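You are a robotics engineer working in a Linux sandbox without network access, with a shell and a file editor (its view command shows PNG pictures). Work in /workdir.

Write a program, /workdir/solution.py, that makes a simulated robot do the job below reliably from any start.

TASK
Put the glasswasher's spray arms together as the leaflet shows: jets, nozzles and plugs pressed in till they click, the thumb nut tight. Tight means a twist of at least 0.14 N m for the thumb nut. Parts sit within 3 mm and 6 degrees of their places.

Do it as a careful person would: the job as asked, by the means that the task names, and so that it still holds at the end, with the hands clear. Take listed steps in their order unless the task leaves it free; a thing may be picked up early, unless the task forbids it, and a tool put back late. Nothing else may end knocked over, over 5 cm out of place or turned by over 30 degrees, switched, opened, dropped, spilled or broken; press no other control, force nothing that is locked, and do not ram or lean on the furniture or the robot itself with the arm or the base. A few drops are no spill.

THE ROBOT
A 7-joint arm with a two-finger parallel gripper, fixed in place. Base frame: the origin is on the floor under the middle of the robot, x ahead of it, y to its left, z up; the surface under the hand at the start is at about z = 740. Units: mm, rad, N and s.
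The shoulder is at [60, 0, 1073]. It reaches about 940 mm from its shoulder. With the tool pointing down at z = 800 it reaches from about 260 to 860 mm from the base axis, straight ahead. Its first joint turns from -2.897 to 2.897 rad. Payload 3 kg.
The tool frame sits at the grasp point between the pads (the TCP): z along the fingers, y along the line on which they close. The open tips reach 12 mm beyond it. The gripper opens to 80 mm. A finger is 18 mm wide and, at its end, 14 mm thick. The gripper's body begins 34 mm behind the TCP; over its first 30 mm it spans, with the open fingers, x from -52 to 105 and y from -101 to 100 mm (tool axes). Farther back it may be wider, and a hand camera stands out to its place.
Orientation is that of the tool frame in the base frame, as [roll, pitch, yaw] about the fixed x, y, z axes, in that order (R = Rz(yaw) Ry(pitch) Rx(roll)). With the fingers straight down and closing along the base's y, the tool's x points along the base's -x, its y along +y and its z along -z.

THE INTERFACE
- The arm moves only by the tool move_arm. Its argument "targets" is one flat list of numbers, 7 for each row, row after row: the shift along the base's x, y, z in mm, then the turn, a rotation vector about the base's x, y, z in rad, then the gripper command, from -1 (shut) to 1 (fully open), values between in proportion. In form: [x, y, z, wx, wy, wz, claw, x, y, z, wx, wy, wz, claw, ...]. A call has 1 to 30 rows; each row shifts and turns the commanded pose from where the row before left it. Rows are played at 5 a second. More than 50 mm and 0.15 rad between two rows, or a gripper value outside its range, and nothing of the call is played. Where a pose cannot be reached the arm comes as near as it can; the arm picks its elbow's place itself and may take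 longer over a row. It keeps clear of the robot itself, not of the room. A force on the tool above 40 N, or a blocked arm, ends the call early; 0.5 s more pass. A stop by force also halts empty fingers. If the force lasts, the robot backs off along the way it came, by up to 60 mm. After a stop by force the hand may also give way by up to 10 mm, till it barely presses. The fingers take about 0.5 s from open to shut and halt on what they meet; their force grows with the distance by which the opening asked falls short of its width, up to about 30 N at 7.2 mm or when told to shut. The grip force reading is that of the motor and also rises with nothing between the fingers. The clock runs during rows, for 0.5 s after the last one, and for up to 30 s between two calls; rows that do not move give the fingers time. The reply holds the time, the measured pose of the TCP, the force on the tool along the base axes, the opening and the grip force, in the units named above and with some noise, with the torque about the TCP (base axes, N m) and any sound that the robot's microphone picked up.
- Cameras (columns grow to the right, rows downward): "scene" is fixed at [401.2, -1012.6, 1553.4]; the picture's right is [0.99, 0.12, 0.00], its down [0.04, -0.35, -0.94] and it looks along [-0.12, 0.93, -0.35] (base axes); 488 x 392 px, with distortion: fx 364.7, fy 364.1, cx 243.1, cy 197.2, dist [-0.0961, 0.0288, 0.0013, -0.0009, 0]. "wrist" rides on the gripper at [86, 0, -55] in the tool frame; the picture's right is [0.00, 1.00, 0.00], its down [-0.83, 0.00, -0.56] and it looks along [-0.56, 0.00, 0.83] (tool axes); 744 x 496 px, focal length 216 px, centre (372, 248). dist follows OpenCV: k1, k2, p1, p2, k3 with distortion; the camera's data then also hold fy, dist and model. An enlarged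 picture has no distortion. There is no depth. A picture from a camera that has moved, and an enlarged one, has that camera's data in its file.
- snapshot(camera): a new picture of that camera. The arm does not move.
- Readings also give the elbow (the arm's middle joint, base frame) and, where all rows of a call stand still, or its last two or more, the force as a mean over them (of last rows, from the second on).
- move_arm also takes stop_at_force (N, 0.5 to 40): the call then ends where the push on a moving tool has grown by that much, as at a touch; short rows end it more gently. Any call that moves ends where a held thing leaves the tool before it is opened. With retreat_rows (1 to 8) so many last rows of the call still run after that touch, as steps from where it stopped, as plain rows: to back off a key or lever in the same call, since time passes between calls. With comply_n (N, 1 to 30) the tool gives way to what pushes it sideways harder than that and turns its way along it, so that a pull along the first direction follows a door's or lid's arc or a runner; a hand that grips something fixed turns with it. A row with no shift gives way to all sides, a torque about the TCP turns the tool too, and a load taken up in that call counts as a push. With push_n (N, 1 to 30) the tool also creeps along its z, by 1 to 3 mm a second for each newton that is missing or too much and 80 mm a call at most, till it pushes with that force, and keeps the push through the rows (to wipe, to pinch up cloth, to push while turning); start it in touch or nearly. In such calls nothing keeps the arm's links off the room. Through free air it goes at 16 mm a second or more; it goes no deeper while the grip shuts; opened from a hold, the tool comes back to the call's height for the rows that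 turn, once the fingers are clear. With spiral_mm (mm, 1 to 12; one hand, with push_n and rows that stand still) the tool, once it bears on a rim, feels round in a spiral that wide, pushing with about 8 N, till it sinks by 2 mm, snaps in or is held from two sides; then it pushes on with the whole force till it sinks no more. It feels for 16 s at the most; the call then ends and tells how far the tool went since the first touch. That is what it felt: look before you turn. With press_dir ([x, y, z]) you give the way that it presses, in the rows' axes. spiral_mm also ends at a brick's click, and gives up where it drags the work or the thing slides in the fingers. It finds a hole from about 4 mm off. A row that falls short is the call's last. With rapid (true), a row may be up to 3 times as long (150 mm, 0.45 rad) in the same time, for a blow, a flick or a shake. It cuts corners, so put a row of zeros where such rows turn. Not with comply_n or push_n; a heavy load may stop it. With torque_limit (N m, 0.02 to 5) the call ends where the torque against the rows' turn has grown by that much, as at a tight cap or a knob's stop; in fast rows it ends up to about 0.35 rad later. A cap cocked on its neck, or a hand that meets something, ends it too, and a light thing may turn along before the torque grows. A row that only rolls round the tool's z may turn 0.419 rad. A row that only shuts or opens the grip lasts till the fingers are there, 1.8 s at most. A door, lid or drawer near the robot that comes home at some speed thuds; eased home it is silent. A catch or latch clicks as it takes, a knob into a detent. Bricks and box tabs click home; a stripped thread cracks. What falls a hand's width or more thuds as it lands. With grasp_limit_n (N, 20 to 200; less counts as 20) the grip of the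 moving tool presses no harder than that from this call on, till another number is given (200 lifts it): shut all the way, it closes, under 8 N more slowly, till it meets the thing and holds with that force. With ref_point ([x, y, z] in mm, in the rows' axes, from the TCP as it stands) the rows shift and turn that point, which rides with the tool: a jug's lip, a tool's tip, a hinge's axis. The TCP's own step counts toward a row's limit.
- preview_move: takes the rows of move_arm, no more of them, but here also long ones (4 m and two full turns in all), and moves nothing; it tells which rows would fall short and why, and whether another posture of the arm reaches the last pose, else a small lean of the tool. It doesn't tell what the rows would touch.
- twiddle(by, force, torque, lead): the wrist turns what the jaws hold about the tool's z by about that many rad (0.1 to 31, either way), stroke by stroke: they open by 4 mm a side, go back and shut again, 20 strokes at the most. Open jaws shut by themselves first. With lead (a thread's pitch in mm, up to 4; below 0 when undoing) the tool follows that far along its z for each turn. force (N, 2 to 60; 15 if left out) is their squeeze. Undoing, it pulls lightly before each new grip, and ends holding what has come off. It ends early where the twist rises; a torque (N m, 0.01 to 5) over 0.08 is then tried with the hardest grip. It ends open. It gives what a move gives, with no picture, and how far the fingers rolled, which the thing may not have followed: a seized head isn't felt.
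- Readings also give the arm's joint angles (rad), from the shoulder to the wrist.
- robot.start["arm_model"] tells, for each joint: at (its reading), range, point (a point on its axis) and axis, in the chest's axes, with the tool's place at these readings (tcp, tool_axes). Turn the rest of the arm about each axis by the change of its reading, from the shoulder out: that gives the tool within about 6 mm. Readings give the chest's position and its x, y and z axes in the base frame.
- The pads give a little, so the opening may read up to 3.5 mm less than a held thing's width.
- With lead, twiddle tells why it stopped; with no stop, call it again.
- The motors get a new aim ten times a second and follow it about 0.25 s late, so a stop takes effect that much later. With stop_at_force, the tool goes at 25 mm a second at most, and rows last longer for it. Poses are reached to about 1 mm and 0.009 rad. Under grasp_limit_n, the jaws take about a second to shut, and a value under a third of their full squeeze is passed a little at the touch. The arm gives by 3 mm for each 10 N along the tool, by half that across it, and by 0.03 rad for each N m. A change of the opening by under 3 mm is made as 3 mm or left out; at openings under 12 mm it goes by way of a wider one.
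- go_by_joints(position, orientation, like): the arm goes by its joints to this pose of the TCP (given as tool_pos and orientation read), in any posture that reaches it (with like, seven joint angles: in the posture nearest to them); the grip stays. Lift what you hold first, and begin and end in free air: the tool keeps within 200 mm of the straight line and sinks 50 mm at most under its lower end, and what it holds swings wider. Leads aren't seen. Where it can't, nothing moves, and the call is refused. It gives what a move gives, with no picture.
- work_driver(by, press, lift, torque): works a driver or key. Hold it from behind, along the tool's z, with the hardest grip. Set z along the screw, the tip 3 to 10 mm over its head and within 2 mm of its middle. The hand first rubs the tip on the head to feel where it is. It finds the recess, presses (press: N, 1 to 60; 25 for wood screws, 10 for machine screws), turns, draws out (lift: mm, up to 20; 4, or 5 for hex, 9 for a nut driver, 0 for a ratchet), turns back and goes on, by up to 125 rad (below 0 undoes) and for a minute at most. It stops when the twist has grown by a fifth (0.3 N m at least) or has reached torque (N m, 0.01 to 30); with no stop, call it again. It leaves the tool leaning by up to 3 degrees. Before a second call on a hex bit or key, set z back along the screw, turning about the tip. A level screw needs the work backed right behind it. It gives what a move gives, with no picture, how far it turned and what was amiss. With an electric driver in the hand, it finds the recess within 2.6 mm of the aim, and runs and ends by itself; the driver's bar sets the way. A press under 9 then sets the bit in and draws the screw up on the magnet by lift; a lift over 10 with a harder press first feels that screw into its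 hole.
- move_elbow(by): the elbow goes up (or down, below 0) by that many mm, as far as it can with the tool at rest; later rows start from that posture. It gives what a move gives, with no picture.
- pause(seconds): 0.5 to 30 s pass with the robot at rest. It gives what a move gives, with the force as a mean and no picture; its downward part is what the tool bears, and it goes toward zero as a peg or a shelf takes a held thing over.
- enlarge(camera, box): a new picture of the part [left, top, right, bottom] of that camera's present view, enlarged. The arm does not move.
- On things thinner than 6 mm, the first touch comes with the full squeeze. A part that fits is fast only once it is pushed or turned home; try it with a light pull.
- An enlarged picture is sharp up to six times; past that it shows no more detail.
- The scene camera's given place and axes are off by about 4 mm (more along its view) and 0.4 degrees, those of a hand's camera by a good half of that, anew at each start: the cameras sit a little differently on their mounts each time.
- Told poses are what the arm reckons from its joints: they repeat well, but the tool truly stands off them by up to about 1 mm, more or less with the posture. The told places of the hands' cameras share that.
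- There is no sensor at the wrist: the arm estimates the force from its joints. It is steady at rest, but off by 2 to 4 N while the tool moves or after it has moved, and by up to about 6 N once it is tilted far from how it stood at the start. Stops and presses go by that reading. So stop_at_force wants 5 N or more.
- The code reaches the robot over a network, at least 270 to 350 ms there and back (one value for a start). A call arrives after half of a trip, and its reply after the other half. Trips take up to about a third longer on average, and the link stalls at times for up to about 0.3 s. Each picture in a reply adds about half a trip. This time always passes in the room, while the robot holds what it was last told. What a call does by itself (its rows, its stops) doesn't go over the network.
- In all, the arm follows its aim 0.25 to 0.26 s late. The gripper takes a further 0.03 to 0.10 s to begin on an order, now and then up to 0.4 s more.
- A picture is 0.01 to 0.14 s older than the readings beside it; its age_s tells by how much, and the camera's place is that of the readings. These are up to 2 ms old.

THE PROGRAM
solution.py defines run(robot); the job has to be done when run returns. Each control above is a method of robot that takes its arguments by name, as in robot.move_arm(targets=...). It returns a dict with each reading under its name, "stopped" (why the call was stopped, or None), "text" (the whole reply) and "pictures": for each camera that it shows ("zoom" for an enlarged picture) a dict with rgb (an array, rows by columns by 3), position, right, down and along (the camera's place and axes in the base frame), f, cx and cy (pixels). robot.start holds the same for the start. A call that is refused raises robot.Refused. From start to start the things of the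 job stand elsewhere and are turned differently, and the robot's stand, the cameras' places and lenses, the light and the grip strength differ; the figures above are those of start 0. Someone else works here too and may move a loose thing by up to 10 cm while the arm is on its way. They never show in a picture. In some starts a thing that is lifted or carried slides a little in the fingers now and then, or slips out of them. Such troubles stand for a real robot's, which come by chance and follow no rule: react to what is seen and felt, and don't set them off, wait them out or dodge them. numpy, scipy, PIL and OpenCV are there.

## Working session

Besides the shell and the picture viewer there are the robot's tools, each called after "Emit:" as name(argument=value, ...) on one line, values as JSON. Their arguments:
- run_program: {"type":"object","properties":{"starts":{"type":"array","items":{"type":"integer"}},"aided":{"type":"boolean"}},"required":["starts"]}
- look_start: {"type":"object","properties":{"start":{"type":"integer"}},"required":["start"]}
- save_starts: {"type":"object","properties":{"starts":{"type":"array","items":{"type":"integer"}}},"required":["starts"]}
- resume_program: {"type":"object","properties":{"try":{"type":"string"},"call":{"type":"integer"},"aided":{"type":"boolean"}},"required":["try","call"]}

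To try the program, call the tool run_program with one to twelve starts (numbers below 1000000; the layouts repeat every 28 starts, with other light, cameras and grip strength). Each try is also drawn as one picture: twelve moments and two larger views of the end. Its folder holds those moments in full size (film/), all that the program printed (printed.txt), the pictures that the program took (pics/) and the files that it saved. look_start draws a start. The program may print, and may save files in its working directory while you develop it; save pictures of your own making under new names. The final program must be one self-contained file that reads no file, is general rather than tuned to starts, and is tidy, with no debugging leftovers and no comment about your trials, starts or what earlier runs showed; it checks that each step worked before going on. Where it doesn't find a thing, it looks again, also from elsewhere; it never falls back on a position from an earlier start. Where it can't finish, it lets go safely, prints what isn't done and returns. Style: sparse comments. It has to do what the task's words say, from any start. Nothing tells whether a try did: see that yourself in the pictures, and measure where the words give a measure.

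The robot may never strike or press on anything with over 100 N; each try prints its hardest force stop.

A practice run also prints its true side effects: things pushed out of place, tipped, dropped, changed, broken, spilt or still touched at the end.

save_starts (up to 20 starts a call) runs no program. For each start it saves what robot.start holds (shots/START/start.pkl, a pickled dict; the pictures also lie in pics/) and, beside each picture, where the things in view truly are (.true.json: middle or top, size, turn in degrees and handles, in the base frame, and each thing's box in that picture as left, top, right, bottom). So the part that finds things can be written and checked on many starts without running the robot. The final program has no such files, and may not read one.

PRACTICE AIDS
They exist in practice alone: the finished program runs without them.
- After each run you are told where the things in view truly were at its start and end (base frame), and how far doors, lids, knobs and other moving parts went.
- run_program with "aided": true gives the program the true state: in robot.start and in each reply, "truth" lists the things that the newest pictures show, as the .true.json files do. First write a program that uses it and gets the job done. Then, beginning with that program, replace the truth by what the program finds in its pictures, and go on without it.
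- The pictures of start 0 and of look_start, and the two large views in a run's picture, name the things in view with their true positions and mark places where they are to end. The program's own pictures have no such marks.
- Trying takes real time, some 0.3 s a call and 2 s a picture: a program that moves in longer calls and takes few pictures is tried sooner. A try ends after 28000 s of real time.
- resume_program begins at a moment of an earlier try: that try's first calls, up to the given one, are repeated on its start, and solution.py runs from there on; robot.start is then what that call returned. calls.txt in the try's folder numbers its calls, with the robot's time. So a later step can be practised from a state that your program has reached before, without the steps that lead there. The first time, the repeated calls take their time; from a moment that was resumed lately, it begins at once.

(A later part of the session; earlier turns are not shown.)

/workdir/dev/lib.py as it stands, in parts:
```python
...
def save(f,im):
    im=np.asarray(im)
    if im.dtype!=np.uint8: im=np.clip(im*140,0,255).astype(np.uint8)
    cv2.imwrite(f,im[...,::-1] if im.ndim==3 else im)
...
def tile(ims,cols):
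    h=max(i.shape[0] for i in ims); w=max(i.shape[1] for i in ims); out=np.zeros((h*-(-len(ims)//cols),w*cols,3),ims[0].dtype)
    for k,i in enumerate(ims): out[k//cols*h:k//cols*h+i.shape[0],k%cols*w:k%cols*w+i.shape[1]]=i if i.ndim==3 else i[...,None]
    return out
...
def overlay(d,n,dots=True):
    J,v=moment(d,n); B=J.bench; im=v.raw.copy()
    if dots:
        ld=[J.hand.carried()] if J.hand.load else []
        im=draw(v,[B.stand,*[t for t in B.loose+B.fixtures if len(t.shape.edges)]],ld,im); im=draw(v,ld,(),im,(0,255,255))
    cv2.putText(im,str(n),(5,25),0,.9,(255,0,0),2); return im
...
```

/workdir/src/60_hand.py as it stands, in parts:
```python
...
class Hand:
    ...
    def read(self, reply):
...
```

Emit:
resume_program(try="022_start30", call=511)

```text
start 30: the program ran to its end; ended at 1053 s after 90 calls; force stops 0; side effects: none; picture: runs/023_start30/film.png
truly, at the start (base frame, mm): spray arm hub middle [-3.0, 690.0, 806.0], turned 30.0 degrees; wash arm middle [-266.0, 591.0, 772.0], turned 99.0 degrees; rinse arm middle [-375.0, 557.0, 753.0], turned -85.0 degrees; bearing bush middle [185.0, 662.0, 750.0], turned -119.0 degrees; arm spacer middle [321.0, 637.0, 754.0], turned -140.0 degrees; thrust washer middle [159.0, 733.0, 749.0], turned -10.0 degrees; wash jet middle [175.0, 574.0, 761.0], turned 157.0 degrees; wash jet middle [215.0, 479.0, 761.0], turned -6.0 degrees; wash jet middle [382.0, 665.0, 763.0], turned -118.0 degrees; wash jet middle [356.0, 510.0, 756.0], turned 72.0 degrees; wash jet middle [137.0, 602.0, 756.0], turned 25.0 degrees; wash jet middle [254.0, 763.0, 756.0], turned 2.0 degrees; end plug middle [323.0, 559.0, 761.0], turned -6.0 degrees; rinse nozzle middle [209.0, 444.0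, 754.0], turned 26.0 degrees; rinse nozzle middle [247.0, 444.0, 752.0], turned 103.0 degrees; rinse nozzle middle [269.0, 519.0, 762.0], turned -6.0 degrees
truly, at the end (base frame, mm): spray arm hub middle [-3.0, 690.0, 806.0], turned 30.0 degrees; wash arm middle [-3.0, 690.0, 816.0], turned 46.0 degrees; rinse arm middle [-3.0, 690.0, 837.0], turned -45.0 degrees; bearing bush middle [-3.0, 691.0, 782.0], turned -107.0 degrees; arm spacer middle [-3.0, 690.0, 818.0], turned 97.0 degrees; thrust washer middle [159.0, 733.0, 749.0], turned -10.0 degrees; wash jet middle [-31.0, 661.0, 812.0], turned -59.0 degrees; wash jet middle [71.0, 766.0, 812.0], turned -8.0 degrees; wash jet middle [48.0, 742.0, 812.0], turned -2.0 degrees; wash jet middle [25.0, 718.0, 812.0], turned -157.0 degrees; end plug middle [-100.0, 590.0, 811.0], turned -121.0 degrees; end plug middle [94.0, 789.0, 811.0], turned 17.0 degrees; rinse nozzle middle [210.0, 444.0, 754.0], turned 26.0 degrees; rinse nozzle middle [247.0, 444.0, 753.0], turned 103.0 degrees; rinse nozzle middle [269.0, 519.0, 762.0], turned -6.0 degrees; thumb nut middle [320.0, 738.0, 754.0], turned -100.0 degrees
```

```bash
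cd /workdir; cat runs/023_start30/log.txt | cut -c1-150; ls runs/023_start30/pics
```

```text
start
[1] follow_stand: True d[-0.43  0.33  0.19] r[-0.08 -0.09  0.18] s0.72 
[1] seated: False rinse nozzle [ 41.8 645.4 845.3] t0 s0.00 d[0.12 0.03 1.48] 
False
top [ 41.65 645.39 861.82] R [[ 0.11 -0.99 -0.  ]
 [-0.99 -0.11 -0.  ]
 [-0.    0.   -1.  ]] pos [ 41.7 645.  904.6]
0 [0.25 0.11 1.88] [0.2 0.6 1.2] 0
1 [ 0.15  0.31 -0.42] [-0.7  1.2 -0.3] 0
2 [ 0.45  0.51 -2.32] [0.2 1.2 1.3] 0
3 [ 0.15  0.41 -4.32] [-0.4  0.4  0.6] 0
4 [ 0.05  0.31 -5.82] [-0.6  0.8  0.6] 0
5 [-0.05  0.11 -8.12] [-1.6 -0.1  1.8] 0
6 [  0.15   0.11 -10.42] [-0.3 -1.9  0.9] 0
7 [  1.15  -0.19 -12.62] [-1.   0.5 -0.1] 0
8 [  0.95  -0.09 -13.82] [-0.5  1.  -0.2] 0
9 [  0.85   0.11 -16.22] [-0.1  0.8  0.1] 0
10 [  1.05  -0.09 -17.72] [-0.6 -1.1  2. ] 0
11 [  0.65  -0.19 -18.12] [-0.2 -1.7  3.8] 0
12 [  0.75   0.01 -18.42] [ 0.  -3.3  7.4] 0
13 [  1.05   0.01 -18.62] [ 0.3 -4.6  9.3] 0
-125 0 [-0.51  0.3   0.88] [ 0.   1.3 -0.3]
-125 1 [-0.61  0.4  -1.12] [0.3 0.4 1.6]
-125 2 [-0.51  0.4  -3.12] [0.2 1.4 1.1]
-125 3 [-0.11  0.4  -4.22] [0.6 0.2 2.7]
-125 4 [ 0.09 -0.1  -5.92] [ 1.8 -1.3  2.8]
-125 5 [-0.01  0.5  -7.02] [ 2.3 -1.6  4. ]
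-125 6 [ 0.09  0.7  -7.72] [ 2.5 -2.5  6. ]
-125 7 [ 0.19  0.6  -8.92] [ 2.5 -1.3  7.5]
-125 8 [  0.29   0.6  -10.22] [ 3.5 -2.   9.1]
-125 9 [  0.59   1.1  -11.62] [ 3.3 -3.2 10.4]
-125 10 [  0.29   1.   -12.82] [ 3.2 -4.4 11.4]
-125 11 [  0.59   1.2  -14.02] [ 3.6 -4.  13.3]
-125 12 [  0.89   1.6  -15.32] [ 2.9 -4.5 14.9]
-125 13 [  0.89   1.8  -16.32] [ 2.4 -6.4 16.2]
125 0 [-0.01  0.25  0.17] [0.9 0.4 1.1]
125 1 [-0.01  0.05 -2.13] [-0.3  0.3  0.8]
125 2 [-0.21  0.15 -3.43] [-0.2  0.7  0.1]
125 3 [-0.11  0.15 -4.73] [0.3 0.5 1.1]
125 4 [-0.21  0.15 -6.23] [0.5 0.2 1.6]
125 5 [-0.31  0.05 -7.33] [ 0.5 -0.2  3. ]
125 6 [ 0.09  0.35 -8.23] [ 0.9 -0.9  5.5]
125 7 [ 0.59  0.55 -9.33] [ 1.  -1.2  8. ]
125 8 [  0.19   0.35 -10.53] [ 0.1 -0.1  9. ]
125 9 [  0.39   0.75 -11.83] [0.6 0.8 9.4]
125 10 [  0.49   0.55 -12.93] [ 1.1  0.9 10.2]
125 11 [  0.39   0.65 -13.83] [ 1.1 -1.1 12.9]
125 12 [  0.39   0.65 -15.13] [ 1.3 -1.6 14.4]
125 13 [  0.79   0.85 -16.33] [ 1.6 -1.9 15.8]
-139 0 [0.91 0.54 1.97] [0.4 0.1 0.7]
-139 1 [0.51 0.64 0.17] [-0.7 -1.6  1.2]
-139 2 [ 0.61  0.74 -1.13] [ 0.1 -0.3  1.2]
-139 3 [ 0.11  1.24 -1.33] [ 0.1 -0.8  5.2]
-139 4 [ 0.11  1.34 -1.63] [-0.7 -2.   8.9]
-139 5 [-0.49  1.54 -1.73] [-0.1 -1.5 12.6]
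-139 6 [-0.39  1.44 -1.93] [-0.7 -1.9 14.9]
106 0 [-0.68  0.15  2.13] [ 0.4 -0.9  1.6]
106 1 [-0.58  0.45 -0.27] [0.2 0.8 0.8]
106 2 [-0.38  0.45 -1.87] [0.1 0.5 0.8]
106 3 [-0.68  0.45 -3.67] [-0.9 -0.3  2.1]
106 4 [-0.98  0.35 -5.17] [-0.9 -0.5  3.9]
106 5 [-0.78  0.25 -5.37] [-1.2 -0.5  5.8]
106 6 [-1.28  0.85 -5.67] [-2.6 -1.9  8.4]
106 7 [-1.78  1.55 -5.57] [-2.9 -3.6 11.9]
106 8 [-1.68  1.45 -5.77] [-3.1 -2.6 14.8]
END clock 1053.2 cpu 2
559_zoom.json
559_zoom.png
561_zoom.json
561_zoom.png
568_zoom.json
568_zoom.png
569_wrist.json
569_wrist.png
574_zoom.json
574_zoom.png
575_wrist.json
575_wrist.png
580_zoom.json
580_zoom.png
581_wrist.json
581_wrist.png
584_wrist.json
584_wrist.png
586_wrist.json
586_wrist.png
603_wrist.json
603_wrist.png
624_wrist.json
624_wrist.png
```

```bash
cd /workdir; python3 -c "
exec(open('dev/lib.py').read())
ims=[cv2.resize(cv2.imread('runs/023_start30/pics/'+f+'.png')[...,::-1],(496,331)) for f in '559_zoom 561_zoom 568_zoom 580_zoom 603_wrist 624_wrist'.split()]
ims+=[cv2.resize(overlay('022_start30',n,False),(496,331)) for n in (503,511,545)]
save('pics/m.png',tile(ims,3))
"; head -3 runs/023_start30/full.txt; tail -3 runs/023_start30/calls.txt; sed -n 509,515p runs/023_start30/calls.txt
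```

```text
[0] 943.3 [ 41.7 645.  904.6] F[0.1 0.3 0. ] M[ 0.01 -0.09 -0.03] w23.0 
[2] 946.0 [ 42.  645.8 877.8] F[1.6 0.7 0.3] M[-0.09  0.13  0.16] w23.0 
[3] 947.1 [ 41.9 645.5 875.7] F[0.2 0.6 1.2] M[-0.02 -0.04  0.23] w23.0 
599 1050.9 s move_arm
600 1052.1 s move_arm
601 1053.2 s move_arm
509 937.3 s move_arm
510 941.5 s go_by_joints
511 941.8 s enlarge
512 943.3 s pause
513 943.6 s enlarge
514 946.0 s move_arm
515 947.1 s move_arm
```

View /workdir/pics/m.png

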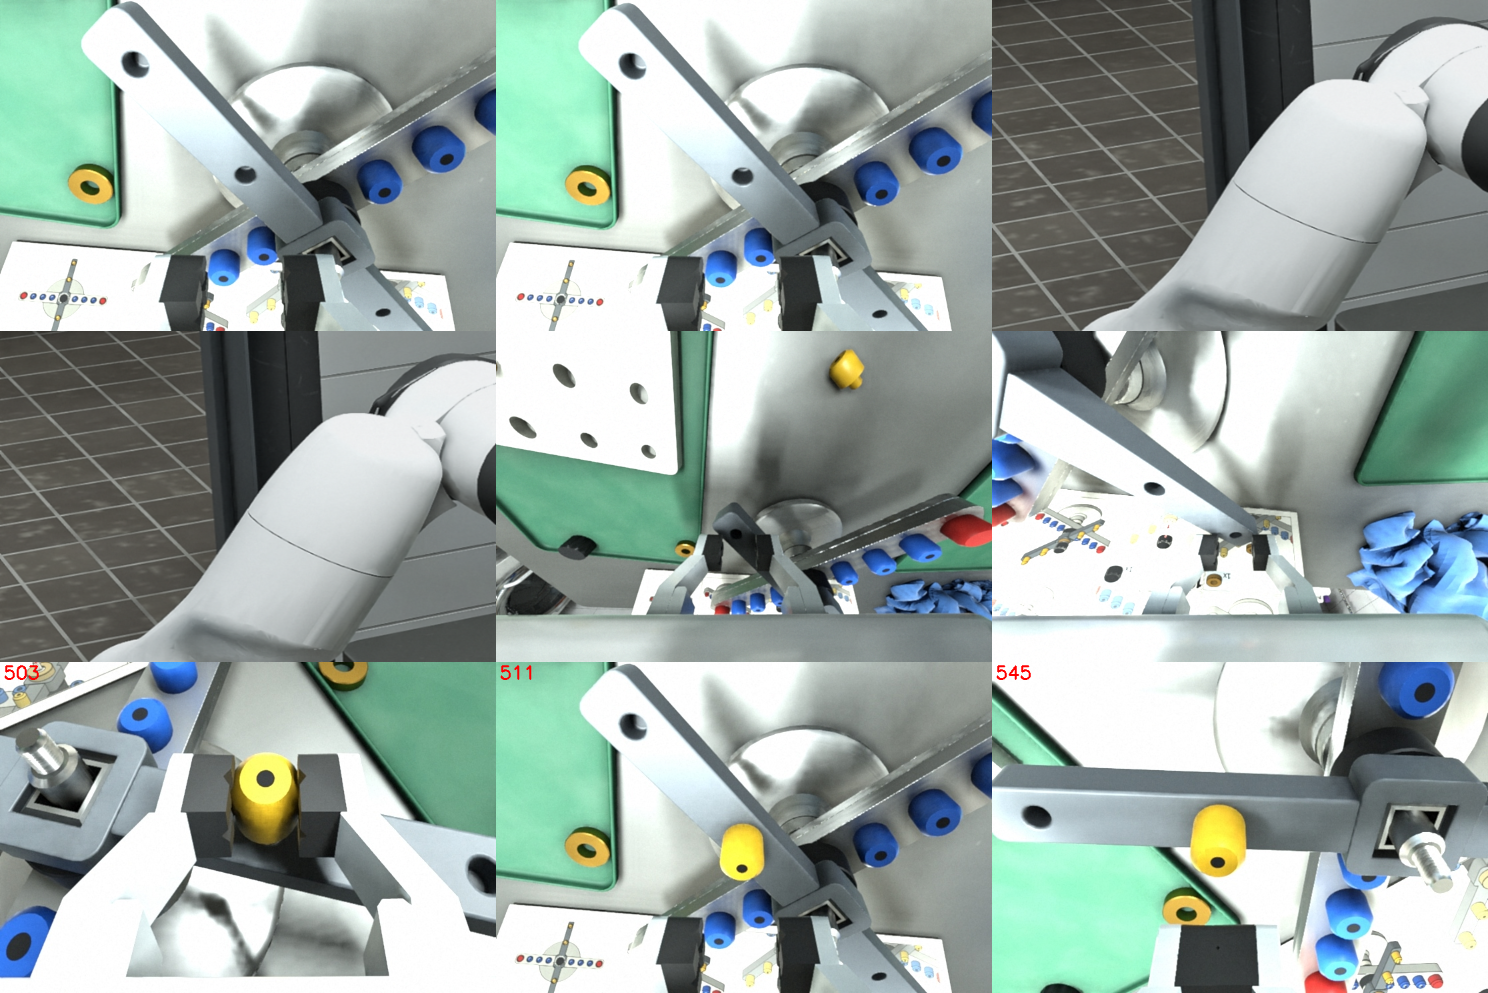

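```bash
cd /workdir; cat src/40_shape.py; cat dev/sim.py
```

```text
class Shape:
    """A rigid form as rounded blocks (for contact and hiding) and edge elements (for seeing)."""

    def __init__(self, spacing=3.0):
        self.spacing, self.colour, self.profile = spacing, None, None
        self.blocks = np.zeros((0, 7))
        self.edges = np.zeros((0, 4, 3))
        self.creases = np.zeros(0, bool)

    def block(self, half, radius, low, high, at=(0, 0)):
        half = np.broadcast_to(half, 2)
        self.blocks = np.vstack([self.blocks, [*at, (low + high) / 2, *half, (high - low) / 2, radius]])
        return self

    def _add(self, points, tangents, first, second, crease):
        rows = np.stack(np.broadcast_arrays(points, tangents, first, second), -2).reshape(-1, 4, 3)
        self.edges = np.concatenate([self.edges, rows])
        self.creases = np.r_[self.creases, np.full(len(rows), crease)]

    def _loop(self, core, radius, at):
        count = max(4, int(np.pi * radius / 2 / self.spacing + 0.5)) if radius else 0
        points, normals = [], []
        for k, signs in enumerate([(1, 1), (-1, 1), (-1, -1), (1, -1)]):
            corner = np.r_[np.multiply(core, signs) + at, 0]
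            arc = heading((k + (np.arange(count) + 0.5) / max(count, 1)) * np.pi / 2)
            out, length = heading((k + 1) * np.pi / 2), 2 * core[k % 2]
            steps = int(length / self.spacing + 0.5)
            run = np.outer((np.arange(steps) + 0.5) * length / max(steps, 1), np.cross(UP, out))
            points += [corner + radius * arc, corner + radius * out + run]
            normals += [arc, np.tile(out, (steps, 1))]
        return np.vstack(points), np.vstack(normals)

    def sweep(self, profile, core=(0, 0), creases=(), at=(0, 0)):
        """Edges of a (radius, height) profile, bottom to top, swept round a rectangle or a point."""
        profile = np.array(profile, float)
        steps = unit(np.diff(profile, axis=0))
        faces = np.vstack([[0, -1], steps[:, ::-1] * [1, -1], [0, 1]])
        for k, (radius, height) in enumerate(profile):
            a, b = faces[k], faces[k + 1]
            if a[0] * b[1] - a[1] * b[0] > 1e-6:
                points, out = self._loop(core, radius, at)
                self._add(points + height * UP, np.cross(UP, out), a[0] * out + a[1] * UP,
                          b[0] * out + b[1] * UP, k in creases)
        if not any(core):
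            angles = np.arange(48) * np.pi / 24
            out = heading(angles)
            for start, end, step, face in zip(profile, profile[1:], steps, faces[1:]):
                count = int(norm(end - start) / self.spacing + 0.5) if step[1] > 0.5 else 0
                for radius, height in start + np.outer((np.arange(count) + 0.5) / max(count, 1), end - start):
                    sides = [face[0] * heading(angles + d) + face[1] * UP for d in (-np.pi / 48, np.pi / 48)]
                    self._add(radius * out + height * UP + np.r_[at, 0], step[0] * out + step[1] * UP, *sides, False)
        return self

    def hole(self, radius, height, core=(0, 0), at=(0, 0)):
        points, out = self._loop(core, radius, at)
        self._add(points + height * UP, np.cross(UP, out), UP, -out, True)
        return self

    def keep(self, wanted):
        chosen = wanted(self.edges[:, 0])
        self.edges, self.creases = self.edges[chosen], self.creases[chosen]
        return self


class Thing:
    """A shape at a pose."""

    def __init__(self, shape, pos, R=None):
        self.shape, self.pos = shape, np.array(pos, float)
        self.R = np.eye(3) if R is None else np.array(R)
        self.support, self.views = 0.0, []

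    @property
    def axis(self):
        return self.R[:, 2]

    @property
    def yaw(self):
        return bearing(self.R[:, 0])

    def world(self, local):
        return self.pos + np.asarray(local, float) @ self.R.T

    def local(self, points):
        return (points - self.pos) @ self.R

    def moved(self, pos, R):
        return Thing(self.shape, pos + R @ self.pos, R @ self.R)

    def copy(self):
        return Thing(self.shape, self.pos, self.R)

    def corners(self, margin=0.0):
        signs = np.array([[x, y, z] for x in (-1, 1) for y in (-1, 1) for z in (-1, 1)])
        blocks = self.shape.blocks[:, None]
        return self.world(blocks[..., :3] + signs * (blocks[..., 3:6] + margin)).reshape(-1, 3)

    def distance(self, points):
        local = self.local(points).astype(np.float32)
        best = np.full(local.shape[:-1], np.inf, np.float32)
        for x, y, z, hx, hy, hz, radius in self.shape.blocks.tolist():
            dx, dy = np.abs(local[..., 0] - x) - (hx - radius), np.abs(local[..., 1] - y) - (hy - radius)
            side = np.hypot(np.maximum(dx, 0), np.maximum(dy, 0)) + np.minimum(np.maximum(dx, dy), 0) - radius
            dz = np.abs(local[..., 2] - z) - hz
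            best = np.minimum(best, np.hypot(np.maximum(side, 0), np.maximum(dz, 0))
                              + np.minimum(np.maximum(side, dz), 0))
        return best


def merged(parts):
    """One shape from things that stand square to its axes."""
    shape = Shape()
    for part in parts:
        blocks, edges = part.shape.blocks.copy(), part.shape.edges @ part.R.T
        blocks[:, :3], blocks[:, 3:6] = part.world(blocks[:, :3]), blocks[:, 3:6] @ np.abs(part.R.T)
        edges[:, 0] += part.pos
        shape.blocks, shape.edges = np.vstack([shape.blocks, blocks]), np.concatenate([shape.edges, edges])
        shape.creases = np.r_[shape.creases, part.shape.creases]
    return shape


def distance_to(things, points, cap):
    """Signed distance from each point to the nearest thing, up to cap."""
    flat = points.reshape(-1, 3)
    best = np.full(len(flat), cap, np.float32)
    low, high = flat.min(0, initial=1e9), flat.max(0, initial=-1e9)
    for thing in things:
        corners = thing.corners()
        start, end = corners.min(0) - cap, corners.max(0) + cap
        if (start < high).all() and (end > low).all():
            near = np.flatnonzero(flat[:, 2] < end[2])
            near = near[((flat[near] > start) & (flat[near] < end)).all(1)]
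            best[near] = np.minimum(best[near], thing.distance(flat[near]))
    return best.reshape(points.shape[:-1])


def skin(blocks, spacing):
    """Points over the surface of rounded blocks."""
    found = []
    for *middle, hx, hy, hz, radius in blocks:
        half = np.array([hx, hy, hz])
        lines = [np.linspace(-h, h, int(np.ceil(2 * h / spacing)) + 1) for h in half]
        points = np.stack(np.meshgrid(*lines), -1).reshape(-1, 3)
        points = points[(np.abs(points) > half - 1e-6).any(1)]
        core = np.clip(points[:, :2], radius - half[:2], half[:2] - radius)
        out = points[:, :2] - core
        points[:, :2] = core + unit(out) * np.minimum(norm(out), radius)[:, None]
        found.append(points + middle)
    return np.vstack(found)


"""nominal offline run of the planner"""
import sys; sys.path.insert(0,'/workdir/dev')
import lib
from s1 import *
def tl(R): return round(np.degrees(np.arctan2(R[2, 0], -R[2, 2])))
def world(d):
    f=f'/tmp/w_{d}.pkl'; n=int(d.split('start')[1])
    if not os.path.exists(f):
        J,vs,n=setup(d); B=J.bench; B.loose=[t for t in B.loose if t.shape in ARMS]
        B.gather(vs,box(B.trays[0].pos,(290,320),B.trays[0].yaw),[s for s in KIT if s not in ARMS])
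        W=pickle.load(open(f'/workdir/runs/{d}/world.pkl','rb')); W['loose']=[(t.shape.name,t.pos,t.R) for t in B.loose]; pickle.dump(W,open(f,'wb'))
    return job_from(pickle.load(open(f,'rb')),n)
def state(B):
    pk=lambda t:(next((k for k,v in SH.items() if v is t.shape),t.shape.blocks),t.pos,t.R)
    return dict(fixtures=[pk(t) for t in B.fixtures],loose=[pk(t) for t in B.loose],mounted=[pk(t) for t in B.mounted],stand=pk(B.stand),load=None,wanted={s.name:n for s,n in B.wanted.items()},q=B.hand.q,err=np.zeros(6),gain=np.ones(3))
def sim(d):
    J=world(d); B=J.bench; B.scan=lambda *a:None; out=[]; t0=time.time(); worst=0
    for shape in (BUSH, WASH_ARM, JET, PLUG, SPACER, RINSE_ARM, NOZZLE, WASHER, NUT):
        free=seats(shape); k=0
        while free:
            t1=time.time(); k+=1
            try:
                if k>3*KIT[shape]+2: raise Retry('loop')
                p=J.next_plan(shape,free)
            except Retry as e:
                pickle.dump((state(B),[s.pos for s in free]),open(f'/tmp/f_{d}_{shape.name.split()[1]}.pkl','wb'))
                out.append(f'\n  FAIL {e} {[ds(t) for t in B.loose if t.shape is shape]} free {[s.pos[:2].round() for s in free]}\n ')
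                B.loose=[t for t in B.loose if t.shape is not shape]
                for s in free: B.add_mounted(s)
                break
            worst=max(worst,time.time()-t1)
            part=p.part; B.loose.remove(part); t=round(np.degrees(np.arccos(np.clip(part.axis[2],-1,1))))
            a,b=tl(part.R@p.take_turn),tl(p.target.R@p.held.R.T); nm=part.shape.name.split()[1][:3]
            if p.seat:
                if shape is WASH_ARM: B.stand.R=rot_z(p.target.yaw)
                B.add_mounted(p.seat); free.remove(p.seat); B.wanted[shape]-=1
                out.append(f'{nm}:{p.cost:.1f}(t{t} {a}/{b} L{p.lift:.0f})' if p.cost>1.2 else nm[0])
            else:
                s=part.shape; T=p.target
                if s.profile and abs(T.axis[2])<.6: T=Thing(s,at_height(T.pos,s.radius+(TRAY_Z if distance_to(B.trays,at_height(T.pos,TABLE_Z+2),1.)<0 else TABLE_Z)),rot_z(bearing(T.axis))@rot([0,np.pi/2,0]))
                B.loose.append(T); out.append(f'[{nm} t{t} aside{"" if p.grip.true else "G"}{"RACK" if T.axis[2]>.99 and s.profile else ""} {p.cost:.1f} {a}/{b}]')
    print(d[4:],f'{time.time()-t0:.0f}s max {worst:.0f}s',' '.join(out),flush=True)
if __name__=='__main__':
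    for d in sys.argv[1:]: sim(d)
```

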